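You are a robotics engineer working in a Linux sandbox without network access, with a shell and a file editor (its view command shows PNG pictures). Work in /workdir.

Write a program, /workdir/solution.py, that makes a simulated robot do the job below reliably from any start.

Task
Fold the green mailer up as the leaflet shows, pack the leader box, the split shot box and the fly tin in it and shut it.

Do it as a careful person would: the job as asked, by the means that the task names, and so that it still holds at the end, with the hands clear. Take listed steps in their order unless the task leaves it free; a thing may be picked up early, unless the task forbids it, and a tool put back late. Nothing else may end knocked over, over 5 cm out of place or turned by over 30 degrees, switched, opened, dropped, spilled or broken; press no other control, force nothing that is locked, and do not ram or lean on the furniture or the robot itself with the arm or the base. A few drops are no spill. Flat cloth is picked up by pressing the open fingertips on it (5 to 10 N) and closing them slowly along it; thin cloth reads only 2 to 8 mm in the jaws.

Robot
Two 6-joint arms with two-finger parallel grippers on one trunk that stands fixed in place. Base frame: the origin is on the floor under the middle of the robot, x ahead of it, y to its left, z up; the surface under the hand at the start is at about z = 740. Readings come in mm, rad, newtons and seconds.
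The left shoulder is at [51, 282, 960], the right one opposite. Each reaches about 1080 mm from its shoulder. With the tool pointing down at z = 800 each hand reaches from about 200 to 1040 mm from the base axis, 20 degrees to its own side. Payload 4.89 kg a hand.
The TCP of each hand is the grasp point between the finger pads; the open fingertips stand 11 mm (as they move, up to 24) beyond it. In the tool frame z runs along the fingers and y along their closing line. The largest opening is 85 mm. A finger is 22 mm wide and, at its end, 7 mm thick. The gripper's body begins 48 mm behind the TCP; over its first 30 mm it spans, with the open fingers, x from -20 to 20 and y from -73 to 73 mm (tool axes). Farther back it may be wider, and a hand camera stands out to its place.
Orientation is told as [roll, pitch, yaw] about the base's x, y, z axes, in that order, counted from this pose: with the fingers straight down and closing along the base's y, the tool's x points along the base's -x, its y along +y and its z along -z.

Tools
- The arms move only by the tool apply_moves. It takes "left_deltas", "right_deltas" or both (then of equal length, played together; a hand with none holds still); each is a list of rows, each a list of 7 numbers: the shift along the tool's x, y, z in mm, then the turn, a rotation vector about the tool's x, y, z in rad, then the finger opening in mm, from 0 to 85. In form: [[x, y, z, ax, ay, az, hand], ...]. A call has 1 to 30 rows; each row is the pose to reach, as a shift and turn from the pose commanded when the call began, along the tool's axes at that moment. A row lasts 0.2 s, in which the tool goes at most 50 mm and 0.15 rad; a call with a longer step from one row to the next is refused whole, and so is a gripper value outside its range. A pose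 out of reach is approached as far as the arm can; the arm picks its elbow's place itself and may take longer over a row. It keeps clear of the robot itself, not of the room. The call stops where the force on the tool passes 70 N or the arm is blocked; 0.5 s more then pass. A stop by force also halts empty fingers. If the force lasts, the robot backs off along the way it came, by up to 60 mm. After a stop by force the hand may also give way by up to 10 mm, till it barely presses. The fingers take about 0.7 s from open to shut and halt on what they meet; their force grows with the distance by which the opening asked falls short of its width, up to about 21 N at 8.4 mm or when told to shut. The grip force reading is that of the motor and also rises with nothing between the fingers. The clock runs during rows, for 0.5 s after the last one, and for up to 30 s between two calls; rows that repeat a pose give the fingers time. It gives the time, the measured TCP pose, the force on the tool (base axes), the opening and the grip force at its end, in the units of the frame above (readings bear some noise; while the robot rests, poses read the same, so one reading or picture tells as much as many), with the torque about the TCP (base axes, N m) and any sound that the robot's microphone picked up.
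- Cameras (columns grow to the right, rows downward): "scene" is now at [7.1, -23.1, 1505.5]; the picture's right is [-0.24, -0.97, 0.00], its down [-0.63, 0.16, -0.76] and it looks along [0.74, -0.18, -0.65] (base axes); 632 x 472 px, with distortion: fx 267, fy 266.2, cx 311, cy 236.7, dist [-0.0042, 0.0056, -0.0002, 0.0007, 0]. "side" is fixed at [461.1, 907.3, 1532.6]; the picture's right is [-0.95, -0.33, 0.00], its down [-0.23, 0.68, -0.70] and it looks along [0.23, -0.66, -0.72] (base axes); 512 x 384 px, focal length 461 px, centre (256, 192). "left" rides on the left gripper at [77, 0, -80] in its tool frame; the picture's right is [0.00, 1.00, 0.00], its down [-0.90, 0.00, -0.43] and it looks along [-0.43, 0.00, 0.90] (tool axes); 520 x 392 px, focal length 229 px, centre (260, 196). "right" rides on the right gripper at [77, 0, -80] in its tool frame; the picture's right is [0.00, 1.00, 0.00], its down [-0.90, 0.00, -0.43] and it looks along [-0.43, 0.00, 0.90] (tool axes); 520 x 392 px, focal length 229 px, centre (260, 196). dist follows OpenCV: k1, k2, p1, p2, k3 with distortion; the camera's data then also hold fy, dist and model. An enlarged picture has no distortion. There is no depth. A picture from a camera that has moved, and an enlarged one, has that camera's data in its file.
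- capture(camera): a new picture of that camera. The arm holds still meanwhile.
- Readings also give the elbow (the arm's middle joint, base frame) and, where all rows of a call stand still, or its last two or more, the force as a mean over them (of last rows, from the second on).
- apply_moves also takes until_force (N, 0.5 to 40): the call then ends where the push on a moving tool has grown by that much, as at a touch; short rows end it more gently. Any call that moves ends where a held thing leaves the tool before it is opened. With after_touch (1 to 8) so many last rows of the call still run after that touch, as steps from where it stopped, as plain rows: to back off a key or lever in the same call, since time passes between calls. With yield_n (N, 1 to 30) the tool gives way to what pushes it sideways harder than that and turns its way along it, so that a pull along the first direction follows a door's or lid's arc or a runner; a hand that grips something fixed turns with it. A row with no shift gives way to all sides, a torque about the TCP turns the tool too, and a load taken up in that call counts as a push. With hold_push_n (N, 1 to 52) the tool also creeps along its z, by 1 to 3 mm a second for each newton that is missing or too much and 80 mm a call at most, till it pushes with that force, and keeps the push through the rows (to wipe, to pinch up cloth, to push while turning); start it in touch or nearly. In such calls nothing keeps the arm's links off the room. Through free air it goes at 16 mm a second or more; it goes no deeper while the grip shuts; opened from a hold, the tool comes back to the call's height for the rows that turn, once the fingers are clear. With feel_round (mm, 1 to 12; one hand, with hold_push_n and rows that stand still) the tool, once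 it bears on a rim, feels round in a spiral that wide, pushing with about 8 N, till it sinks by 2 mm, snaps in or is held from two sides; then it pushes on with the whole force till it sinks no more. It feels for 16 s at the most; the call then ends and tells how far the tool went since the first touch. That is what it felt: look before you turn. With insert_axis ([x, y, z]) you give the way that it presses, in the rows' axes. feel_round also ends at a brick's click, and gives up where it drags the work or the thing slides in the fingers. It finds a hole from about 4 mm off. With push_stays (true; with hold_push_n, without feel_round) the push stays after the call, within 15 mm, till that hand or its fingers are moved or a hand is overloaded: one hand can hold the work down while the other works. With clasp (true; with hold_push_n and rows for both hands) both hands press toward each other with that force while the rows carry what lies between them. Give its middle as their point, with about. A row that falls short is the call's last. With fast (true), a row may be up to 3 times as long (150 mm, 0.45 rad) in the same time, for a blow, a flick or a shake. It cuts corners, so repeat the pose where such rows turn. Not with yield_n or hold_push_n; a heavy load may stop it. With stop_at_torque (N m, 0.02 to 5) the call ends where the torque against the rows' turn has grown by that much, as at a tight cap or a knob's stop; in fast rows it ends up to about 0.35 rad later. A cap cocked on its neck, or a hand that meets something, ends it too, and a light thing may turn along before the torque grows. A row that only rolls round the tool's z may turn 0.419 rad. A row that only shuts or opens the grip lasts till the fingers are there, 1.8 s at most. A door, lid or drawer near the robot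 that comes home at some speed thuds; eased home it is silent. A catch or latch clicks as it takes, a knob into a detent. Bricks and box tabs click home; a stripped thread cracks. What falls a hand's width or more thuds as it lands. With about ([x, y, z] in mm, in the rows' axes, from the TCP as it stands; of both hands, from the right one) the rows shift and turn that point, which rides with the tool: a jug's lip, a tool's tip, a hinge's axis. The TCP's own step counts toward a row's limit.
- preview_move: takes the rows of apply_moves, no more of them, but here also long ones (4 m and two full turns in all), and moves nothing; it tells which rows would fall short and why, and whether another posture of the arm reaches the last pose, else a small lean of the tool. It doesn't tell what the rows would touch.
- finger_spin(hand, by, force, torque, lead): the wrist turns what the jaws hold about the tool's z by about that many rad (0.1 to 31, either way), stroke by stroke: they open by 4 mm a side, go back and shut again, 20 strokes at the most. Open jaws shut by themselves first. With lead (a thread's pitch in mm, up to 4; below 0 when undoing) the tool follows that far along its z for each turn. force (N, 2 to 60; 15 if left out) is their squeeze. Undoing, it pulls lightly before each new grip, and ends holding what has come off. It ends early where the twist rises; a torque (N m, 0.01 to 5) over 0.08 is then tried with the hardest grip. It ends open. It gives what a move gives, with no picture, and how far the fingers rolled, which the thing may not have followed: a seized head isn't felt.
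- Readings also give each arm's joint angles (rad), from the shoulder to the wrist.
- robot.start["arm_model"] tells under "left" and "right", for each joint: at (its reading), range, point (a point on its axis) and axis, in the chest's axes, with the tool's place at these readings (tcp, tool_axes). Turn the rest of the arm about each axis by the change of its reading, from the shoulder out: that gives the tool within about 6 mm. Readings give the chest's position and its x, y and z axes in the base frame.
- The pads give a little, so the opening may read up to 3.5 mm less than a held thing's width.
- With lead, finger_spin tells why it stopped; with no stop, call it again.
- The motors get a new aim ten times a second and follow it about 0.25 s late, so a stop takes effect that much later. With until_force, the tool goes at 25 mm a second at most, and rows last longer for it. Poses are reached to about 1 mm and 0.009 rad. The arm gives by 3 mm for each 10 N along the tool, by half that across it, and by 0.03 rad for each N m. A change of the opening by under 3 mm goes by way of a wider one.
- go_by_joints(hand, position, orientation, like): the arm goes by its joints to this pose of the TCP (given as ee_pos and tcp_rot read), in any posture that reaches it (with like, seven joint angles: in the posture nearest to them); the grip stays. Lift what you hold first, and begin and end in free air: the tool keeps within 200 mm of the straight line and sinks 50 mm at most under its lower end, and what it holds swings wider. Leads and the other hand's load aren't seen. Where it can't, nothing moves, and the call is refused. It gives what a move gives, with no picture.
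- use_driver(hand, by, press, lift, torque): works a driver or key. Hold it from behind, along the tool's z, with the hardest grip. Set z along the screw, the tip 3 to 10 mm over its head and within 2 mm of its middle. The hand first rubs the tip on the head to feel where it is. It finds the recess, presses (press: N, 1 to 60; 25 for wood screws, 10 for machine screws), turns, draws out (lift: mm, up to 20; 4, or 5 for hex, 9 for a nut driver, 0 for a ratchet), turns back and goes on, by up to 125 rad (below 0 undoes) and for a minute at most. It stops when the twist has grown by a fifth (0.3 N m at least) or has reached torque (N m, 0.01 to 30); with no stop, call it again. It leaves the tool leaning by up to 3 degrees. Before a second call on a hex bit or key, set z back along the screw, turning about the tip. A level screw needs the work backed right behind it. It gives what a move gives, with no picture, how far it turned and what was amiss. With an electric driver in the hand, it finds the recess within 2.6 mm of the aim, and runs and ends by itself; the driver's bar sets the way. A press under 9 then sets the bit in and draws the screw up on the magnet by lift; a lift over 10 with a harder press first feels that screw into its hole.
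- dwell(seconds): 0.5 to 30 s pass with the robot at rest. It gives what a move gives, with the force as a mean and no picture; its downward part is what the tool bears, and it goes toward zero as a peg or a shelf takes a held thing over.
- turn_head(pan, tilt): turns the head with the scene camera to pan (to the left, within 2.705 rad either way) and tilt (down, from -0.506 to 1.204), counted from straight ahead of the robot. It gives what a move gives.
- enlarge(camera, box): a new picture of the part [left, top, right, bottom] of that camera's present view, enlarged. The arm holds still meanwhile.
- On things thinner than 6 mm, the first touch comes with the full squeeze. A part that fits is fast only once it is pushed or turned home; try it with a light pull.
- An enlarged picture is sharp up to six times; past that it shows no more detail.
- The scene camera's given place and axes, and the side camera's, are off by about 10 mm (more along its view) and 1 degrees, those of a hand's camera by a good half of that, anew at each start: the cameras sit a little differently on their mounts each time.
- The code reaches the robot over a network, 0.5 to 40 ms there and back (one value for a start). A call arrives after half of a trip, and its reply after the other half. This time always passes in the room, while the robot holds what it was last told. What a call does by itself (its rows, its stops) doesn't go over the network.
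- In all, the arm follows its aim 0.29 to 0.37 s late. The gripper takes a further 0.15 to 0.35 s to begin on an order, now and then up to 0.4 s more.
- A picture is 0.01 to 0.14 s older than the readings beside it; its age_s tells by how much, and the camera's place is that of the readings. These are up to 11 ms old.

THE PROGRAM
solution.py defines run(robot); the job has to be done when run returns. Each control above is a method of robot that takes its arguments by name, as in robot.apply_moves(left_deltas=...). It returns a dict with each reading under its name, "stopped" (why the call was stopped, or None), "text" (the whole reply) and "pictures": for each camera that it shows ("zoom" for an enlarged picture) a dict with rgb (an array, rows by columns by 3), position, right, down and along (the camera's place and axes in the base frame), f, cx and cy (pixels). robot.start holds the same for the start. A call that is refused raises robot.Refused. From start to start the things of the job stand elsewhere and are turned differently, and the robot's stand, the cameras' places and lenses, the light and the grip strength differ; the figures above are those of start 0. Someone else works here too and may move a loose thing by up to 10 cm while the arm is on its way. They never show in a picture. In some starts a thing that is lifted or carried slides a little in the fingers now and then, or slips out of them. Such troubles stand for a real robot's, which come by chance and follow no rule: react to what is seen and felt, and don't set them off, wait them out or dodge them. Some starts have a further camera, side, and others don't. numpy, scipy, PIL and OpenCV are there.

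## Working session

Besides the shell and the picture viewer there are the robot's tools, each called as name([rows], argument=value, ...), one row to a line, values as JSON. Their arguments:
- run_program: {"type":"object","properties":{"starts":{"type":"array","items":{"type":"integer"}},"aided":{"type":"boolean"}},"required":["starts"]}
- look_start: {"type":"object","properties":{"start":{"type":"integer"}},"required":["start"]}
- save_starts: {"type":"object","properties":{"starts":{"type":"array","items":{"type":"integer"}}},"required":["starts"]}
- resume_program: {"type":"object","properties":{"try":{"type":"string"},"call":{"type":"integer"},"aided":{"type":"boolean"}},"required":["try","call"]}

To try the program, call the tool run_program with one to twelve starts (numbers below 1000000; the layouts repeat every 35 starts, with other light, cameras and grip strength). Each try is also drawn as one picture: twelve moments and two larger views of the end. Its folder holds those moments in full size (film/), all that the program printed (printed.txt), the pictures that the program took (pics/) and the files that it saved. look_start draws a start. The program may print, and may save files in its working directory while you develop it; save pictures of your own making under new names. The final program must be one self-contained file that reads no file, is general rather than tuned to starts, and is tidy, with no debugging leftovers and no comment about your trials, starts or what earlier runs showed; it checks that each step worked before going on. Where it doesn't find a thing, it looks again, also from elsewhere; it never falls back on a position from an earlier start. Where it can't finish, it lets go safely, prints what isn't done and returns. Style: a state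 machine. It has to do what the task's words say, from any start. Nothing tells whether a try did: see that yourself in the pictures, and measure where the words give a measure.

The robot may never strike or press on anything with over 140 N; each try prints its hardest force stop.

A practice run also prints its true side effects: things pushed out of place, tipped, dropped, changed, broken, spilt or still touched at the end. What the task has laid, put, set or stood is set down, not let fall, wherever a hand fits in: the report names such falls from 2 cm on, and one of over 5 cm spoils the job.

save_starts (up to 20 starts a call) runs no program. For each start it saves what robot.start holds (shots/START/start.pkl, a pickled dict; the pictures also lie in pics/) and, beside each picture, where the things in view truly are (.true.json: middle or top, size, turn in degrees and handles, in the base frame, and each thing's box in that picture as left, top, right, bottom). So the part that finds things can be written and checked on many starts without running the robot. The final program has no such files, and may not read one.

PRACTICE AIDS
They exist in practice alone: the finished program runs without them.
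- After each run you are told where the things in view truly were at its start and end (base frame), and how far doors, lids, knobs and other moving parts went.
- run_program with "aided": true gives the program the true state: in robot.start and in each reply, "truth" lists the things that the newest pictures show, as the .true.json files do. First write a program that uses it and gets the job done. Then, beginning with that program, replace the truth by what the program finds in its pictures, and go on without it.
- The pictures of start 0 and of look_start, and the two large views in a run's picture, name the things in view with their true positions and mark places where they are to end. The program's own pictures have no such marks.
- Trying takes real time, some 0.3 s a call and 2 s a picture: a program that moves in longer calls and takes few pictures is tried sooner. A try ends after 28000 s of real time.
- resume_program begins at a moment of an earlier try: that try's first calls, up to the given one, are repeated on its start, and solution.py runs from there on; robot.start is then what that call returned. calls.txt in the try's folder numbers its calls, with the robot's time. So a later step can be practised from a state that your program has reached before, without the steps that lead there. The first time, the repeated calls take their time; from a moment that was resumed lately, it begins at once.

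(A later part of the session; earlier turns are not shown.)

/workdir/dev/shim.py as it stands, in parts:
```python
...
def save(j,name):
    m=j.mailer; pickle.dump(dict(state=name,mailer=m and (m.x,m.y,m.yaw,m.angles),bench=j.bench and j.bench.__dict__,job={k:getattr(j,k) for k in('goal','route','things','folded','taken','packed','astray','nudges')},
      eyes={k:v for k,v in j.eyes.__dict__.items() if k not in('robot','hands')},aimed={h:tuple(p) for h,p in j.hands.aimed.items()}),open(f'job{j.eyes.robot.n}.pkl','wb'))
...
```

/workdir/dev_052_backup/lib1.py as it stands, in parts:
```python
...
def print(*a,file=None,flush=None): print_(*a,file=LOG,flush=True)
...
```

run_program(starts=[20020,20021,20022,20023,20024,20025,20026,20027,20028,20029,20030,20031])

```text
start 20020: the program ran to its end; ended at 905 s after 405 calls; force stops 0; side effects: none; picture: runs/057_start20020/film.png
truly, at the start (base frame, mm): green mailer middle [633.0, 69.0, 741.0], turned -98.0 degrees; leader box middle [667.0, -347.0, 748.0], turned 115.0 degrees; green mailer inside top [637.0, 69.0, 743.0], turned -98.0 degrees; split shot box middle [759.0, -198.0, 748.0], turned 96.0 degrees; fly tin middle [543.0, 287.0, 749.0], turned -57.0 degrees; green mailer right inner wall middle [605.0, -128.0, 741.0], turned to -0.0 degrees (shut 90.0, open 0.0); green mailer left inner wall middle [661.0, 266.0, 741.0], turned to -0.0 degrees (shut 90.0, open 0.0); green mailer left wall top middle [656.0, 232.0, 741.0], turned to -0.0 degrees (shut 90.0, open 0.0); green mailer right wall top middle [610.0, -94.0, 741.0], turned to -0.0 degrees (shut 90.0, open 0.0); green mailer left front ear middle [569.0, 197.0, 741.0], turned to -0.0 degrees (shut 90.0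, open 0.0); green mailer left outer wall middle [651.0, 198.0, 741.0], turned to -0.0 degrees (shut 90.0, open 0.0); green mailer right outer wall middle [615.0, -59.0, 741.0], turned to -0.0 degrees (shut 90.0, open 0.0); green mailer right back ear middle [697.0, -59.0, 741.0], turned to 0.0 degrees (shut 90.0, open 0.0); green mailer left back ear middle [730.0, 174.0, 741.0], turned to 0.0 degrees (shut 90.0, open 0.0); green mailer right front ear middle [536.0, -36.0, 741.0], turned to -0.0 degrees (shut 90.0, open 0.0); green mailer right lid wing middle [780.0, -63.0, 741.0], turned to 0.0 degrees (shut 90.0, open 0.0)
truly, at the end (base frame, mm): green mailer middle [639.0, 24.0, 741.0], turned -88.0 degrees; leader box middle [643.0, -24.0, 751.0], turned -178.0 degrees; green mailer inside top [643.0, 25.0, 743.0], turned -88.0 degrees; split shot box middle [631.0, 24.0, 751.0], turned -179.0 degrees; fly tin middle [656.0, 75.0, 752.0], turned -97.0 degrees; green mailer left wall top middle [636.0, 120.0, 804.0], turned to 90.6 degrees (shut 90.0, open 0.0)
truly, parts that move: green mailer right inner wall turns from 90 (shut) to 0 (open) degrees: -0 at the start, -0.2 to 108.8 on the way, 88.2 at the end; green mailer left inner wall turns from 90 (shut) to 0 (open) degrees: -0 at the start, -0.2 to 109.1 on the way, 88.8 at the end; green mailer left wall top turns from 90 (shut) to 0 (open) degrees: -0 at the start, -2.7 to 94.6 on the way, 90.6 at the end; green mailer right wall top turns from 90 (shut) to 0 (open) degrees: -0 at the start, -3.2 to 96.4 on the way, 91.2 at the end; green mailer left front ear turns from 90 (shut) to 0 (open) degrees: -0 at the start, -24.3 to 155 on the way, 89.4 at the end; green mailer left outer wall turns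 from 90 (shut) to 0 (open) degrees: -0 at the start, -0.1 to 90.8 on the way, 89.6 at the end; green mailer right outer wall turns from 90 (shut) to 0 (open) degrees: -0 at the start, -0.1 to 90.4 on the way, 89.6 at the end; green mailer right back ear turns from 90 (shut) to 0 (open) degrees: 0 at the start, -23.6 to 146.8 on the way, 89.5 at the end
The mailer is folded, packed and shut.

start 20021: the program ran to its end; ended at 903 s after 411 calls; force stops 0; side effects: none; picture: runs/057_start20021/film.png
truly, at the start (base frame, mm): green mailer middle [739.0, -25.0, 741.0], turned -82.0 degrees; leader box middle [696.0, -384.0, 748.0], turned 115.0 degrees; green mailer inside top [743.0, -24.0, 743.0], turned -82.0 degrees; split shot box middle [944.0, -184.0, 748.0], turned 8.0 degrees; fly tin middle [740.0, 278.0, 749.0], turned -171.0 degrees; green mailer right front ear middle [675.0, -153.0, 741.0], turned to -0.0 degrees (shut 90.0, open 0.0); green mailer right inner wall middle [768.0, -221.0, 741.0], turned to -0.0 degrees (shut 90.0, open 0.0); green mailer right wall top middle [763.0, -188.0, 741.0], turned to -0.0 degrees (shut 90.0, open 0.0); green mailer right outer wall middle [758.0, -153.0, 741.0], turned to -0.0 degrees (shut 90.0, open 0.0); green mailer left front ear middle [641.0, 80.0, 741.0], turned to -0.0 degrees (shut 90.0, open 0.0); green mailer left inner wall middle [710.0, 172.0, 741.0], turned to -0.0 degrees (shut 90.0, open 0.0); green mailer left wall top middle [715.0, 138.0, 741.0], turned to -0.0 degrees (shut 90.0, open 0.0); green mailer left outer wall middle [720.0, 104.0, 741.0], turned to -0.0 degrees (shut 90.0, open 0.0); green mailer front wall middle [657.0, -37.0, 741.0], turned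 to 0.0 degrees (shut 90.0, open 0.0); green mailer right back ear middle [837.0, -129.0, 741.0], turned to 0.0 degrees (shut 90.0, open 0.0); green mailer left back ear middle [802.0, 103.0, 741.0], turned to 0.0 degrees (shut 90.0, open 0.0)
truly, at the end (base frame, mm): green mailer middle [697.0, 2.0, 741.0], turned -85.0 degrees; leader box middle [707.0, -44.0, 751.0], turned -175.0 degrees; green mailer inside top [701.0, 3.0, 743.0], turned -85.0 degrees; split shot box middle [690.0, 4.0, 751.0], turned 5.0 degrees; fly tin middle [710.0, 56.0, 752.0], turned 153.0 degrees
truly, parts that move: green mailer right front ear turns from 90 (shut) to 0 (open) degrees: -0 at the start, -23.9 to 157.2 on the way, 89.7 at the end; green mailer right inner wall turns from 90 (shut) to 0 (open) degrees: -0 at the start, -0.2 to 110.5 on the way, 88.5 at the end; green mailer right wall top turns from 90 (shut) to 0 (open) degrees: -0 at the start, -2.7 to 93.1 on the way, 90.9 at the end; green mailer right outer wall turns from 90 (shut) to 0 (open) degrees: -0 at the start, -0.1 to 91.1 on the way, 89.6 at the end; green mailer left front ear turns from 90 (shut) to 0 (open) degrees: -0 at the start, -23.9 to 153.2 on the way, 89.4 at the end; green mailer left inner wall turns from 90 (shut) to 0 (open) degrees: -0 at the start, -0.2 to 109 on the way, 88.9 at the end; green mailer left wall top turns from 90 (shut) to 0 (open) degrees: -0 at the start, -3.1 to 92.9 on the way, 90.5 at the end; green mailer left outer wall turns from 90 (shut) to 0 (open) degrees: -0 at the start, -0.1 to 91.1 on the way, 89.6 at the end
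The mailer is folded, packed and shut.

start 20022: the program ran to its end; ended at 972 s after 425 calls; force stops 0; side effects: none; picture: runs/057_start20022/film.png
truly, at the start (base frame, mm): green mailer middle [805.0, -32.0, 741.0], turned 80.0 degrees; leader box middle [713.0, -408.0, 748.0], turned -128.0 degrees; green mailer inside top [801.0, -32.0, 743.0], turned 80.0 degrees; split shot box middle [834.0, -323.0, 748.0], turned 2.0 degrees; fly tin middle [583.0, 183.0, 749.0], turned 17.0 degrees; green mailer right lid wing middle [662.0, 104.0, 741.0], turned to 0.0 degrees (shut 90.0, open 0.0); green mailer right back ear middle [744.0, 98.0, 741.0], turned to 0.0 degrees (shut 90.0, open 0.0); green mailer tuck flap middle [566.0, 9.0, 741.0], turned to -0.0 degrees (shut 90.0, open 0.0); green mailer lid middle [642.0, -4.0, 741.0], turned to -0.0 degrees (shut 90.0, open 0.0); green mailer right inner wall middle [839.0, 164.0, 741.0], turned to -0.0 degrees (shut 90.0, open 0.0); green mailer right wall top middle [833.0, 130.0, 741.0], turned to -0.0 degrees (shut 90.0, open 0.0); green mailer right outer wall middle [827.0, 96.0, 741.0], turned to -0.0 degrees (shut 90.0, open 0.0); green mailer back wall middle [723.0, -18.0, 741.0], turned to -0.0 degrees (shut 90.0, open 0.0); green mailer left lid wing middle [624.0, -112.0, 741.0], turned to 0.0 degrees (shut 90.0, open 0.0); green mailer right front ear middle [905.0, 69.0, 741.0], turned to -0.0 degrees (shut 90.0, open 0.0); green mailer left back ear middle [704.0, -134.0, 741.0], turned to 0.0 degrees (shut 90.0, open 0.0)
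truly, at the end (base frame, mm): green mailer middle [651.0, 4.0, 741.0], turned -89.0 degrees; leader box middle [655.0, -43.0, 751.0], turned 1.0 degrees; green mailer inside top [655.0, 4.0, 743.0], turned -89.0 degrees; split shot box middle [643.0, 5.0, 751.0], turned 2.0 degrees; fly tin middle [670.0, 56.0, 752.0], turned -2.0 degrees
truly, parts that move: green mailer right lid wing turns from 90 (shut) to 0 (open) degrees: 0 at the start, 0 to 160.6 on the way, 94.8 at the end; green mailer right back ear turns from 90 (shut) to 0 (open) degrees: 0 at the start, -24.3 to 151.6 on the way, 89.5 at the end; green mailer tuck flap turns from 90 (shut) to 0 (open) degrees: -0 at the start, -0 to 113.4 on the way, 88.1 at the end; green mailer lid turns from 90 (shut) to 0 (open) degrees: -0 at the start, -3.7 to 91.4 on the way, 91.3 at the end; green mailer right inner wall turns from 90 (shut) to 0 (open) degrees: -0 at the start, -0.1 to 110 on the way, 88.1 at the end; green mailer right wall top turns from 90 (shut) to 0 (open) degrees: -0 at the start, -1.8 to 98.1 on the way, 91.2 at the end; green mailer right outer wall turns from 90 (shut) to 0 (open) degrees: -0 at the start, -0.1 to 90.5 on the way, 89.6 at the end; green mailer back wall turns from 90 (shut) to 0 (open) degrees: -0 at the start, -0 to 147.2 on the way, 91.2 at the end
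The mailer is folded, packed and shut.

start 20023: the program ran to its end; ended at 955 s after 423 calls; force stops 0; side effects: none; picture: runs/057_start20023/film.png
truly, at the start (base frame, mm): green mailer middle [753.0, -4.0, 741.0], turned 141.0 degrees; leader box middle [664.0, -339.0, 748.0], turned 14.0 degrees; green mailer inside top [751.0, -7.0, 743.0], turned 141.0 degrees; split shot box middle [820.0, -250.0, 748.0], turned -170.0 degrees; fly tin middle [723.0, 216.0, 749.0], turned -39.0 degrees; green mailer right inner wall middle [600.0, 122.0, 741.0], turned to -0.0 degrees (shut 90.0, open 0.0); green mailer right wall top middle [626.0, 101.0, 741.0], turned to -0.0 degrees (shut 90.0, open 0.0); green mailer right outer wall middle [653.0, 79.0, 741.0], turned to -0.0 degrees (shut 90.0, open 0.0); green mailer tuck flap middle [599.0, -191.0, 741.0], turned to -0.0 degrees (shut 90.0, open 0.0); green mailer right front ear middle [715.0, 134.0, 741.0], turned to -0.0 degrees (shut 90.0, open 0.0); green mailer right back ear middle [611.0, 8.0, 741.0], turned to 0.0 degrees (shut 90.0, open 0.0); green mailer left lid wing middle [734.0, -201.0, 741.0], turned to 0.0 degrees (shut 90.0, open 0.0); green mailer lid middle [649.0, -131.0, 741.0], turned to -0.0 degrees (shut 90.0, open 0.0); green mailer right lid wing middle [564.0, -61.0, 741.0], turned to 0.0 degrees (shut 90.0, open 0.0); green mailer left back ear middle [792.0, -142.0, 741.0], turned to 0.0 degrees (shut 90.0, open 0.0); green mailer back wall middle [701.0, -68.0, 741.0], turned to -0.0 degrees (shut 90.0, open 0.0)
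truly, at the end (base frame, mm): green mailer middle [649.0, 4.0, 741.0], turned -89.0 degrees; leader box middle [653.0, -46.0, 751.0], turned 1.0 degrees; green mailer inside top [653.0, 4.0, 743.0], turned -89.0 degrees; split shot box middle [640.0, 5.0, 751.0], turned -179.0 degrees; fly tin middle [668.0, 55.0, 752.0], turned -67.0 degrees
truly, parts that move: green mailer right inner wall turns from 90 (shut) to 0 (open) degrees: -0 at the start, -0.2 to 109.3 on the way, 87 at the end; green mailer right wall top turns from 90 (shut) to 0 (open) degrees: -0 at the start, -2.6 to 96.3 on the way, 92.3 at the end; green mailer right outer wall turns from 90 (shut) to 0 (open) degrees: -0 at the start, -0.1 to 90.7 on the way, 89.6 at the end; green mailer tuck flap turns from 90 (shut) to 0 (open) degrees: -0 at the start, -1 to 112.7 on the way, 88.1 at the end; green mailer right front ear turns from 90 (shut) to 0 (open) degrees: -0 at the start, -23.1 to 152.6 on the way, 89.7 at the end; green mailer right back ear turns from 90 (shut) to 0 (open) degrees: 0 at the start, -24 to 149.2 on the way, 89.5 at the end; green mailer left lid wing turns from 90 (shut) to 0 (open) degrees: 0 at the start, -1.5 to 161.6 on the way, 95.4 at the end; green mailer lid turns from 90 (shut) to 0 (open) degrees: -0 at the start, -3.3 to 91.4 on the way, 91.4 at the end
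The mailer is folded, packed and shut.

start 20024: the program ran to its end; ended at 935 s after 413 calls; force stops 0; side effects: none; picture: runs/057_start20024/film.png
truly, at the start (base frame, mm): green mailer middle [675.0, 159.0, 741.0], turned -160.0 degrees; leader box middle [682.0, -210.0, 748.0], turned 10.0 degrees; green mailer inside top [676.0, 156.0, 743.0], turned -160.0 degrees; split shot box middle [580.0, -143.0, 748.0], turned -114.0 degrees; fly tin middle [709.0, 431.0, 749.0], turned 128.0 degrees; green mailer right lid wing middle [627.0, -32.0, 741.0], turned to 0.0 degrees (shut 90.0, open 0.0); green mailer tuck flap middle [756.0, -69.0, 741.0], turned to -0.0 degrees (shut 90.0, open 0.0); green mailer lid middle [730.0, 4.0, 741.0], turned to -0.0 degrees (shut 90.0, open 0.0); green mailer right front ear middle [537.0, 197.0, 741.0], turned to -0.0 degrees (shut 90.0, open 0.0); green mailer right back ear middle [592.0, 43.0, 741.0], turned to 0.0 degrees (shut 90.0, open 0.0); green mailer front wall middle [647.0, 237.0, 741.0], turned to 0.0 degrees (shut 90.0, open 0.0); green mailer back wall middle [703.0, 81.0, 741.0], turned to -0.0 degrees (shut 90.0, open 0.0); green mailer right outer wall middle [552.0, 116.0, 741.0], turned to -0.0 degrees (shut 90.0, open 0.0); green mailer left lid wing middle [834.0, 42.0, 741.0], turned to 0.0 degrees (shut 90.0, open 0.0); green mailer right wall top middle [520.0, 104.0, 741.0], turned to -0.0 degrees (shut 90.0, open 0.0); green mailer left front ear middle [758.0, 276.0, 741.0], turned to -0.0 degrees (shut 90.0, open 0.0)
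truly, at the end (base frame, mm): green mailer middle [642.0, 21.0, 741.0], turned -87.0 degrees; leader box middle [649.0, -27.0, 751.0], turned 3.0 degrees; green mailer inside top [646.0, 22.0, 743.0], turned -87.0 degrees; split shot box middle [634.0, 23.0, 751.0], turned -178.0 degrees; fly tin middle [658.0, 73.0, 752.0], turned 112.0 degrees; green mailer left wall top middle [637.0, 117.0, 805.0], turned to 90.1 degrees (shut 90.0, open 0.0)
truly, parts that move: green mailer right lid wing turns from 90 (shut) to 0 (open) degrees: 0 at the start, 0 to 157.4 on the way, 92.6 at the end; green mailer tuck flap turns from 90 (shut) to 0 (open) degrees: -0 at the start, -0.8 to 114.6 on the way, 88.1 at the end; green mailer lid turns from 90 (shut) to 0 (open) degrees: -0 at the start, -3.1 to 91.4 on the way, 91.4 at the end; green mailer right front ear turns from 90 (shut) to 0 (open) degrees: -0 at the start, -20.9 to 155.3 on the way, 89.4 at the end; green mailer right back ear turns from 90 (shut) to 0 (open) degrees: 0 at the start, -22.5 to 146.5 on the way, 89.5 at the end; green mailer front wall turns from 90 (shut) to 0 (open) degrees: 0 at the start, 0 to 144 on the way, 84.6 at the end; green mailer back wall turns from 90 (shut) to 0 (open) degrees: -0 at the start, -0 to 145.8 on the way, 91.2 at the end; green mailer right outer wall turns from 90 (shut) to 0 (open) degrees: -0 at the start, -0.1 to 90.6 on the way, 89.6 at the end
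The mailer is folded, packed and shut.

start 20025: the program ran to its end; ended at 891 s after 394 calls; force stops 0; side effects: none; picture: runs/057_start20025/film.png
truly, at the start (base frame, mm): green mailer middle [765.0, -19.0, 741.0], turned -124.0 degrees; leader box middle [616.0, -345.0, 748.0], turned -46.0 degrees; green mailer inside top [768.0, -21.0, 743.0], turned -124.0 degrees; split shot box middle [894.0, -396.0, 748.0], turned 38.0 degrees; fly tin middle [668.0, 283.0, 749.0], turned -165.0 degrees; green mailer right inner wall middle [653.0, -183.0, 741.0], turned to -0.0 degrees (shut 90.0, open 0.0); green mailer right wall top middle [673.0, -155.0, 741.0], turned to -0.0 degrees (shut 90.0, open 0.0); green mailer left front ear middle [764.0, 124.0, 741.0], turned to -0.0 degrees (shut 90.0, open 0.0); green mailer right back ear middle [767.0, -162.0, 741.0], turned to 0.0 degrees (shut 90.0, open 0.0); green mailer right lid wing middle [839.0, -202.0, 741.0], turned to 0.0 degrees (shut 90.0, open 0.0); green mailer front wall middle [697.0, 28.0, 741.0], turned to 0.0 degrees (shut 90.0, open 0.0); green mailer right outer wall middle [692.0, -126.0, 741.0], turned to -0.0 degrees (shut 90.0, open 0.0); green mailer left outer wall middle [838.0, 89.0, 741.0], turned to -0.0 degrees (shut 90.0, open 0.0); green mailer left wall top middle [858.0, 118.0, 741.0], turned to -0.0 degrees (shut 90.0, open 0.0); green mailer right front ear middle [632.0, -70.0, 741.0], turned to -0.0 degrees (shut 90.0, open 0.0); green mailer left inner wall middle [877.0, 146.0, 741.0], turned to -0.0 degrees (shut 90.0, open 0.0)
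truly, at the end (base frame, mm): green mailer middle [651.0, 3.0, 741.0], turned -90.0 degrees; leader box middle [656.0, -46.0, 751.0], turned 0.0 degrees; green mailer inside top [655.0, 3.0, 743.0], turned -90.0 degrees; split shot box middle [642.0, 3.0, 751.0], turned 1.0 degrees; fly tin middle [670.0, 54.0, 752.0], turned 168.0 degrees
truly, parts that move: green mailer right inner wall turns from 90 (shut) to 0 (open) degrees: -0 at the start, -0.2 to 108.1 on the way, 87.1 at the end; green mailer right wall top turns from 90 (shut) to 0 (open) degrees: -0 at the start, -3.1 to 96 on the way, 92.2 at the end; green mailer left front ear turns from 90 (shut) to 0 (open) degrees: -0 at the start, -22.1 to 151.9 on the way, 89.4 at the end; green mailer right back ear turns from 90 (shut) to 0 (open) degrees: 0 at the start, -23.6 to 148.5 on the way, 89.5 at the end; green mailer right lid wing turns from 90 (shut) to 0 (open) degrees: 0 at the start, 0 to 159 on the way, 93.9 at the end; green mailer front wall turns from 90 (shut) to 0 (open) degrees: 0 at the start, 0 to 144.4 on the way, 84.5 at the end; green mailer right outer wall turns from 90 (shut) to 0 (open) degrees: -0 at the start, -0.1 to 90.5 on the way, 89.6 at the end; green mailer left outer wall turns from 90 (shut) to 0 (open) degrees: -0 at the start, -0.1 to 91.5 on the way, 89.6 at the end
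The mailer is folded, packed and shut.

start 20026: the program ran to its end; ended at 918 s after 409 calls; force stops 0; side effects: none; picture: runs/057_start20026/film.png
truly, at the start (base frame, mm): green mailer middle [740.0, -78.0, 741.0], turned -150.0 degrees; leader box middle [604.0, -413.0, 748.0], turned -26.0 degrees; green mailer inside top [742.0, -81.0, 743.0], turned -150.0 degrees; split shot box middle [552.0, -302.0, 748.0], turned 162.0 degrees; fly tin middle [712.0, 246.0, 749.0], turned 113.0 degrees; green mailer right lid wing middle [725.0, -275.0, 742.0], turned to 0.0 degrees (shut 90.0, open 0.0); green mailer right inner wall middle [567.0, -176.0, 742.0], turned to 0.0 degrees (shut 90.0, open 0.0); green mailer right back ear middle [678.0, -207.0, 741.0], turned to 0.0 degrees (shut 90.0, open 0.0); green mailer right wall top middle [597.0, -159.0, 742.0], turned to 0.0 degrees (shut 90.0, open 0.0); green mailer right outer wall middle [627.0, -142.0, 742.0], turned to 0.0 degrees (shut 90.0, open 0.0); green mailer right front ear middle [598.0, -65.0, 742.0], turned to -0.0 degrees (shut 90.0, open 0.0); green mailer front wall middle [699.0, -6.0, 742.0], turned to 0.0 degrees (shut 90.0, open 0.0); green mailer lid middle [821.0, -221.0, 742.0], turned to 0.0 degrees (shut 90.0, open 0.0); green mailer tuck flap middle [860.0, -288.0, 742.0], turned to 0.0 degrees (shut 90.0, open 0.0); green mailer back wall middle [781.0, -150.0, 741.0], turned to -0.0 degrees (shut 90.0, open 0.0); green mailer left front ear middle [802.0, 51.0, 742.0], turned to -0.0 degrees (shut 90.0, open 0.0)
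truly, at the end (base frame, mm): green mailer middle [651.0, 0.0, 741.0], turned -90.0 degrees; leader box middle [653.0, -48.0, 751.0], turned 1.0 degrees; green mailer inside top [655.0, 0.0, 743.0], turned -90.0 degrees; split shot box middle [643.0, 1.0, 751.0], turned -180.0 degrees; fly tin middle [671.0, 50.0, 752.0], turned 82.0 degrees
truly, parts that move: green mailer right lid wing turns from 90 (shut) to 0 (open) degrees: 0 at the start, 0 to 158.7 on the way, 93.7 at the end; green mailer right inner wall turns from 90 (shut) to 0 (open) degrees: 0 at the start, -0.2 to 110 on the way, 87.1 at the end; green mailer right back ear turns from 90 (shut) to 0 (open) degrees: 0 at the start, -24.7 to 150.3 on the way, 89.5 at the end; green mailer right wall top turns from 90 (shut) to 0 (open) degrees: 0 at the start, -2.8 to 98 on the way, 92.3 at the end; green mailer right outer wall turns from 90 (shut) to 0 (open) degrees: 0 at the start, -0.1 to 90.4 on the way, 89.6 at the end; green mailer right front ear turns from 90 (shut) to 0 (open) degrees: -0 at the start, -24.4 to 151.9 on the way, 89.4 at the end; green mailer front wall turns from 90 (shut) to 0 (open) degrees: 0 at the start, 0 to 145.2 on the way, 84.6 at the end; green mailer lid turns from 90 (shut) to 0 (open) degrees: 0 at the start, -3 to 91.4 on the way, 91.3 at the end
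The mailer is folded, packed and shut.

start 20027: the program ran to its end; ended at 929 s after 404 calls; force stops 0; side effects: none; picture: runs/057_start20027/film.png
truly, at the start (base frame, mm): green mailer middle [819.0, -82.0, 741.0], turned 146.0 degrees; leader box middle [708.0, -434.0, 748.0], turned -52.0 degrees; green mailer inside top [817.0, -86.0, 743.0], turned 146.0 degrees; split shot box middle [891.0, -367.0, 748.0], turned 75.0 degrees; fly tin middle [674.0, 174.0, 749.0], turned 63.0 degrees; green mailer right inner wall middle [655.0, 30.0, 741.0], turned to -0.0 degrees (shut 90.0, open 0.0); green mailer right wall top middle [683.0, 11.0, 741.0], turned to -0.0 degrees (shut 90.0, open 0.0); green mailer right outer wall middle [712.0, -9.0, 741.0], turned to -0.0 degrees (shut 90.0, open 0.0); green mailer tuck flap middle [683.0, -282.0, 741.0], turned to -0.0 degrees (shut 90.0, open 0.0); green mailer right front ear middle [768.0, 51.0, 741.0], turned to -0.0 degrees (shut 90.0, open 0.0); green mailer right back ear middle [676.0, -83.0, 741.0], turned to 0.0 degrees (shut 90.0, open 0.0); green mailer right lid wing middle [636.0, -156.0, 741.0], turned to 0.0 degrees (shut 90.0, open 0.0); green mailer lid middle [727.0, -218.0, 741.0], turned to -0.0 degrees (shut 90.0, open 0.0); green mailer left lid wing middle [818.0, -280.0, 741.0], turned to 0.0 degrees (shut 90.0, open 0.0); green mailer back wall middle [773.0, -151.0, 741.0], turned to -0.0 degrees (shut 90.0, open 0.0); green mailer front wall middle [866.0, -14.0, 741.0], turned to 0.0 degrees (shut 90.0, open 0.0)
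truly, at the end (base frame, mm): green mailer middle [706.0, 2.0, 741.0], turned -90.0 degrees; leader box middle [709.0, -46.0, 751.0], turned 0.0 degrees; green mailer inside top [710.0, 2.0, 743.0], turned -90.0 degrees; split shot box middle [697.0, 3.0, 751.0], turned 180.0 degrees; fly tin middle [725.0, 52.0, 752.0], turned 44.0 degrees
truly, parts that move: green mailer right inner wall turns from 90 (shut) to 0 (open) degrees: -0 at the start, -0.1 to 110.2 on the way, 87.7 at the end; green mailer right wall top turns from 90 (shut) to 0 (open) degrees: -0 at the start, -3 to 96.3 on the way, 91.6 at the end; green mailer right outer wall turns from 90 (shut) to 0 (open) degrees: -0 at the start, -0.1 to 90.6 on the way, 89.6 at the end; green mailer tuck flap turns from 90 (shut) to 0 (open) degrees: -0 at the start, -0 to 115.7 on the way, 88.1 at the end; green mailer right front ear turns from 90 (shut) to 0 (open) degrees: -0 at the start, -21.4 to 154.9 on the way, 89.7 at the end; green mailer right back ear turns from 90 (shut) to 0 (open) degrees: 0 at the start, -24.3 to 148.5 on the way, 89.5 at the end; green mailer right lid wing turns from 90 (shut) to 0 (open) degrees: 0 at the start, 0 to 163.3 on the way, 95.1 at the end; green mailer lid turns from 90 (shut) to 0 (open) degrees: -0 at the start, -2.8 to 91.5 on the way, 91.4 at the end
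The mailer is folded, packed and shut.

start 20028: the program ran to its end; ended at 945 s after 428 calls; force stops 0; side effects: none; picture: runs/057_start20028/film.png
truly, at the start (base frame, mm): green mailer middle [692.0, 40.0, 741.0], turned -69.0 degrees; leader box middle [747.0, -356.0, 748.0], turned -46.0 degrees; green mailer inside top [695.0, 41.0, 743.0], turned -69.0 degrees; split shot box middle [807.0, -257.0, 748.0], turned -22.0 degrees; fly tin middle [688.0, 438.0, 749.0], turned -112.0 degrees; green mailer left inner wall middle [621.0, 226.0, 741.0], turned to -0.0 degrees (shut 90.0, open 0.0); green mailer left wall top middle [633.0, 194.0, 741.0], turned to -0.0 degrees (shut 90.0, open 0.0); green mailer left outer wall middle [646.0, 162.0, 741.0], turned to -0.0 degrees (shut 90.0, open 0.0); green mailer left front ear middle [574.0, 121.0, 741.0], turned to -0.0 degrees (shut 90.0, open 0.0); green mailer left back ear middle [726.0, 179.0, 741.0], turned to 0.0 degrees (shut 90.0, open 0.0); green mailer left lid wing middle [806.0, 201.0, 741.0], turned to 0.0 degrees (shut 90.0, open 0.0); green mailer front wall middle [614.0, 11.0, 741.0], turned to 0.0 degrees (shut 90.0, open 0.0); green mailer right front ear middle [657.0, -99.0, 741.0], turned to -0.0 degrees (shut 90.0, open 0.0); green mailer back wall middle [769.0, 69.0, 741.0], turned to -0.0 degrees (shut 90.0, open 0.0); green mailer right wall top middle [750.0, -114.0, 741.0], turned to -0.0 degrees (shut 90.0, open 0.0); green mailer right outer wall middle [737.0, -82.0, 741.0], turned to -0.0 degrees (shut 90.0, open 0.0)
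truly, at the end (base frame, mm): green mailer middle [702.0, 24.0, 741.0], turned -88.0 degrees; leader box middle [707.0, -26.0, 751.0], turned 3.0 degrees; green mailer inside top [706.0, 24.0, 743.0], turned -88.0 degrees; split shot box middle [693.0, 24.0, 751.0], turned 2.0 degrees; fly tin middle [721.0, 75.0, 752.0], turned -133.0 degrees
truly, parts that move: green mailer left inner wall turns from 90 (shut) to 0 (open) degrees: -0 at the start, -0.1 to 108.6 on the way, 89.6 at the end; green mailer left wall top turns from 90 (shut) to 0 (open) degrees: -0 at the start, -2.6 to 93.6 on the way, 89.8 at the end; green mailer left outer wall turns from 90 (shut) to 0 (open) degrees: -0 at the start, -0.1 to 91.8 on the way, 89.6 at the end; green mailer left front ear turns from 90 (shut) to 0 (open) degrees: -0 at the start, -22.5 to 153.9 on the way, 89.4 at the end; green mailer left back ear turns from 90 (shut) to 0 (open) degrees: 0 at the start, -11.5 to 153 on the way, 89.5 at the end; green mailer left lid wing turns from 90 (shut) to 0 (open) degrees: 0 at the start, -0.5 to 164.6 on the way, 97 at the end; green mailer front wall turns from 90 (shut) to 0 (open) degrees: 0 at the start, 0 to 144.6 on the way, 84 at the end; green mailer right front ear turns from 90 (shut) to 0 (open) degrees: -0 at the start, -22.5 to 151.6 on the way, 89.7 at the end
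Could not lock the right side: the tab has not clicked into its slot.
The mailer is folded, packed and shut.

start 20029: the program ran to its end; ended at 916 s after 405 calls; force stops 0; side effects: none; picture: runs/057_start20029/film.png
truly, at the start (base frame, mm): green mailer middle [746.0, -3.0, 741.0], turned -92.0 degrees; leader box middle [547.0, -225.0, 748.0], turned 116.0 degrees; green mailer inside top [750.0, -3.0, 743.0], turned -92.0 degrees; split shot box middle [800.0, -312.0, 748.0], turned 157.0 degrees; fly tin middle [534.0, 261.0, 749.0], turned 149.0 degrees; green mailer left inner wall middle [753.0, 196.0, 741.0], turned to -0.0 degrees (shut 90.0, open 0.0); green mailer left front ear middle [669.0, 118.0, 741.0], turned to -0.0 degrees (shut 90.0, open 0.0); green mailer left wall top middle [752.0, 162.0, 741.0], turned to -0.0 degrees (shut 90.0, open 0.0); green mailer left outer wall middle [751.0, 127.0, 741.0], turned to -0.0 degrees (shut 90.0, open 0.0); green mailer right inner wall middle [739.0, -201.0, 741.0], turned to -0.0 degrees (shut 90.0, open 0.0); green mailer left back ear middle [832.0, 112.0, 741.0], turned to 0.0 degrees (shut 90.0, open 0.0); green mailer right wall top middle [741.0, -168.0, 741.0], turned to -0.0 degrees (shut 90.0, open 0.0); green mailer right front ear middle [661.0, -117.0, 741.0], turned to -0.0 degrees (shut 90.0, open 0.0); green mailer front wall middle [664.0, 0.0, 741.0], turned to 0.0 degrees (shut 90.0, open 0.0); green mailer right outer wall middle [742.0, -133.0, 741.0], turned to -0.0 degrees (shut 90.0, open 0.0)
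truly, at the end (base frame, mm): green mailer middle [644.0, 19.0, 741.0], turned -88.0 degrees; leader box middle [649.0, -30.0, 751.0], turned -179.0 degrees; green mailer inside top [648.0, 19.0, 743.0], turned -88.0 degrees; split shot box middle [635.0, 19.0, 751.0], turned -180.0 degrees; fly tin middle [661.0, 69.0, 752.0], turned 119.0 degrees
truly, parts that move: green mailer left inner wall turns from 90 (shut) to 0 (open) degrees: -0 at the start, -0.2 to 110 on the way, 88.4 at the end; green mailer left front ear turns from 90 (shut) to 0 (open) degrees: -0 at the start, -24.2 to 153.3 on the way, 89.4 at the end; green mailer left wall top turns from 90 (shut) to 0 (open) degrees: -0 at the start, -3.2 to 93.3 on the way, 91 at the end; green mailer left outer wall turns from 90 (shut) to 0 (open) degrees: -0 at the start, -0.1 to 91.6 on the way, 89.6 at the end; green mailer right inner wall turns from 90 (shut) to 0 (open) degrees: -0 at the start, -0.2 to 105.2 on the way, 86.8 at the end; green mailer left back ear turns from 90 (shut) to 0 (open) degrees: 0 at the start, -9.6 to 151.8 on the way, 89.5 at the end; green mailer right wall top turns from 90 (shut) to 0 (open) degrees: -0 at the start, -3.2 to 95.6 on the way, 92.6 at the end; green mailer right front ear turns from 90 (shut) to 0 (open) degrees: -0 at the start, -24.2 to 151.5 on the way, 89.4 at the end
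The mailer is folded, packed and shut.

start 20030: the program ran to its end; ended at 880 s after 396 calls; force stops 0; side effects: none; picture: runs/057_start20030/film.png
truly, at the start (base frame, mm): green mailer middle [653.0, -237.0, 741.0], turned -43.0 degrees; leader box middle [485.0, -360.0, 748.0], turned 27.0 degrees; green mailer inside top [656.0, -234.0, 743.0], turned -43.0 degrees; split shot box middle [600.0, -467.0, 748.0], turned 31.0 degrees; fly tin middle [537.0, 67.0, 749.0], turned 178.0 degrees; green mailer right front ear middle [684.0, -376.0, 741.0], turned to -0.0 degrees (shut 90.0, open 0.0); green mailer left lid wing middle [683.0, -41.0, 741.0], turned to 0.0 degrees (shut 90.0, open 0.0); green mailer left back ear middle [621.0, -97.0, 741.0], turned to 0.0 degrees (shut 90.0, open 0.0); green mailer left inner wall middle [506.0, -102.0, 741.0], turned to -0.0 degrees (shut 90.0, open 0.0); green mailer left wall top middle [531.0, -125.0, 741.0], turned to -0.0 degrees (shut 90.0, open 0.0); green mailer front wall middle [597.0, -298.0, 741.0], turned to 0.0 degrees (shut 90.0, open 0.0); green mailer left outer wall middle [557.0, -149.0, 741.0], turned to -0.0 degrees (shut 90.0, open 0.0); green mailer right outer wall middle [749.0, -324.0, 741.0], turned to -0.0 degrees (shut 90.0, open 0.0); green mailer right wall top middle [774.0, -348.0, 741.0], turned to -0.0 degrees (shut 90.0, open 0.0); green mailer right inner wall middle [799.0, -371.0, 741.0], turned to -0.0 degrees (shut 90.0, open 0.0); green mailer lid middle [764.0, -115.0, 741.0], turned to -0.0 degrees (shut 90.0, open 0.0)
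truly, at the end (base frame, mm): green mailer middle [578.0, -7.0, 741.0], turned -90.0 degrees; leader box middle [582.0, -56.0, 751.0], turned 1.0 degrees; green mailer inside top [582.0, -7.0, 743.0], turned -90.0 degrees; split shot box middle [571.0, -7.0, 751.0], turned 1.0 degrees; fly tin middle [597.0, 43.0, 752.0], turned 170.0 degrees; green mailer right wall top middle [578.0, -102.0, 804.0], turned to 92.5 degrees (shut 90.0, open 0.0); green mailer left wall top middle [577.0, 89.0, 805.0], turned to 90.3 degrees (shut 90.0, open 0.0)
truly, parts that move: green mailer right front ear turns from 90 (shut) to 0 (open) degrees: -0 at the start, -22.4 to 155.3 on the way, 89.7 at the end; green mailer left lid wing turns from 90 (shut) to 0 (open) degrees: 0 at the start, -0.5 to 165.3 on the way, 97.5 at the end; green mailer left back ear turns from 90 (shut) to 0 (open) degrees: 0 at the start, -11.4 to 150.9 on the way, 89.5 at the end; green mailer left inner wall turns from 90 (shut) to 0 (open) degrees: -0 at the start, -0.2 to 108.4 on the way, 89.1 at the end; green mailer left wall top turns from 90 (shut) to 0 (open) degrees: -0 at the start, -2.7 to 93.7 on the way, 90.3 at the end; green mailer front wall turns from 90 (shut) to 0 (open) degrees: 0 at the start, 0 to 144.5 on the way, 84.5 at the end; green mailer left outer wall turns from 90 (shut) to 0 (open) degrees: -0 at the start, -0.1 to 91.7 on the way, 89.6 at the end; green mailer right outer wall turns from 90 (shut) to 0 (open) degrees: -0 at the start, -0.1 to 90.6 on the way, 89.6 at the end
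The mailer is folded, packed and shut.

start 20031: the program ran to its end; ended at 936 s after 421 calls; force stops 0; side effects: none; picture: runs/057_start20031/film.png
truly, at the start (base frame, mm): green mailer middle [649.0, -63.0, 741.0], turned -120.0 degrees; leader box middle [723.0, -434.0, 748.0], turned 94.0 degrees; green mailer inside top [652.0, -65.0, 743.0], turned -120.0 degrees; split shot box middle [629.0, -365.0, 748.0], turned 140.0 degrees; fly tin middle [753.0, 302.0, 749.0], turned -10.0 degrees; green mailer right inner wall middle [550.0, -236.0, 741.0], turned to -0.0 degrees (shut 90.0, open 0.0); green mailer left front ear middle [636.0, 79.0, 741.0], turned to -0.0 degrees (shut 90.0, open 0.0); green mailer front wall middle [577.0, -22.0, 741.0], turned to 0.0 degrees (shut 90.0, open 0.0); green mailer right wall top middle [567.0, -206.0, 741.0], turned to -0.0 degrees (shut 90.0, open 0.0); green mailer right back ear middle [661.0, -206.0, 741.0], turned to 0.0 degrees (shut 90.0, open 0.0); green mailer right outer wall middle [584.0, -176.0, 741.0], turned to -0.0 degrees (shut 90.0, open 0.0); green mailer right lid wing middle [736.0, -241.0, 741.0], turned to 0.0 degrees (shut 90.0, open 0.0); green mailer left outer wall middle [713.0, 49.0, 741.0], turned to -0.0 degrees (shut 90.0, open 0.0); green mailer left wall top middle [731.0, 80.0, 741.0], turned to -0.0 degrees (shut 90.0, open 0.0); green mailer left inner wall middle [748.0, 109.0, 741.0], turned to -0.0 degrees (shut 90.0, open 0.0); green mailer right front ear middle [520.0, -125.0, 741.0], turned to -0.0 degrees (shut 90.0, open 0.0)
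truly, at the end (base frame, mm): green mailer middle [619.0, 4.0, 741.0], turned -92.0 degrees; leader box middle [621.0, -44.0, 751.0], turned 179.0 degrees; green mailer inside top [623.0, 4.0, 743.0], turned -92.0 degrees; split shot box middle [610.0, 5.0, 751.0], turned 178.0 degrees; fly tin middle [639.0, 54.0, 752.0], turned -45.0 degrees
truly, parts that move: green mailer right inner wall turns from 90 (shut) to 0 (open) degrees: -0 at the start, -0.2 to 103.1 on the way, 86.3 at the end; green mailer left front ear turns from 90 (shut) to 0 (open) degrees: -0 at the start, -24.7 to 150.3 on the way, 89.4 at the end; green mailer front wall turns from 90 (shut) to 0 (open) degrees: 0 at the start, -0.1 to 145.3 on the way, 86.3 at the end; green mailer right wall top turns from 90 (shut) to 0 (open) degrees: -0 at the start, -2.1 to 97.8 on the way, 93.1 at the end; green mailer right back ear turns from 90 (shut) to 0 (open) degrees: 0 at the start, -24.9 to 148.3 on the way, 89.5 at the end; green mailer right outer wall turns from 90 (shut) to 0 (open) degrees: -0 at the start, -0.1 to 90.4 on the way, 89.6 at the end; green mailer right lid wing turns from 90 (shut) to 0 (open) degrees: 0 at the start, 0 to 160.6 on the way, 95.1 at the end; green mailer left outer wall turns from 90 (shut) to 0 (open) degrees: -0 at the start, -0 to 91.5 on the way, 89.6 at the end
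Could not raise the back wall: the edge of the right back ear is not felt where it was seen.
The mailer is folded, packed and shut.
```

```bash
cd /workdir; ls runs/057_start20028 runs/057_start20028/film; python3 -c "
from PIL import Image
import glob
for f in sorted(glob.glob('runs/057_start20028/film/*')): print(f, Image.open(f).size)
print(Image.open('runs/057_start20028/film.png').size)"
```

```text
runs/057_start20028:
calls.txt
film
film.png
pics
printed.txt
solution.py

runs/057_start20028/film:
00_0s.png
01_35s.png
02_66s.png
03_116s.png
04_171s.png
05_215s.png
06_314s.png
07_391s.png
08_539s.png
09_743s.png
10_834s.png
11_945s.png
runs/057_start20028/film/00_0s.png (640, 400)
runs/057_start20028/film/01_35s.png (640, 400)
runs/057_start20028/film/02_66s.png (640, 400)
runs/057_start20028/film/03_116s.png (640, 400)
runs/057_start20028/film/04_171s.png (640, 400)
runs/057_start20028/film/05_215s.png (640, 400)
runs/057_start20028/film/06_314s.png (640, 400)
runs/057_start20028/film/07_391s.png (640, 400)
runs/057_start20028/film/08_539s.png (640, 400)
runs/057_start20028/film/09_743s.png (640, 400)
runs/057_start20028/film/10_834s.png (640, 400)
runs/057_start20028/film/11_945s.png (640, 400)
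(1280, 1000)
```

View /workdir/runs/057_start20028/film.png

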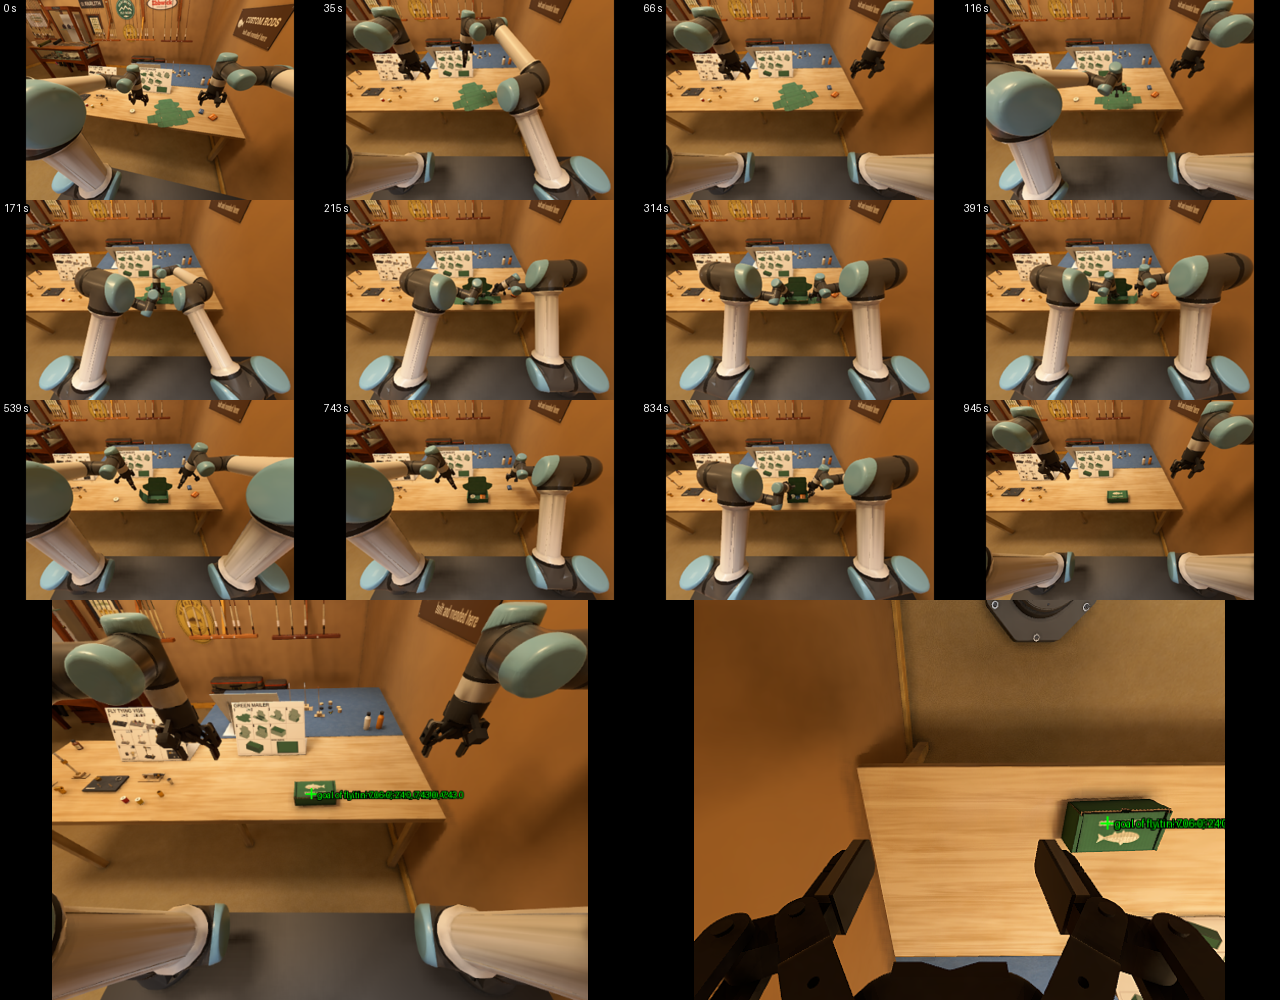

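```bash
cd /workdir && ls runs/057_start20028/pics | tail -8; cat > dev/ends.py <<'E'
import sys,glob,os
from PIL import Image,ImageDraw
dirs=sorted(glob.glob(f'runs/{sys.argv[1]}_start*')); W,H=400,300
out=Image.new('RGB',(4*W,((len(dirs)+3)//4)*H))
for i,d in enumerate(dirs):
    f=sorted(glob.glob(d+'/pics/*.png'))[int(sys.argv[2]) if len(sys.argv)>2 else -1]
    im=Image.open(f).convert('RGB'); im.thumbnail((W,H)); ImageDraw.Draw(im).text((4,4),d.split('start')[1]+' '+os.path.basename(f),fill='white')
    out.paste(im,(i%4*W,i//4*H))
out.save('my/a.png'); print('ok')
E
python3 dev/ends.py 057
```

```text
458_zoom.json
458_zoom.png
476_zoom.json
476_zoom.png
477_zoom.json
477_zoom.png
478_zoom.json
478_zoom.png
ok
```

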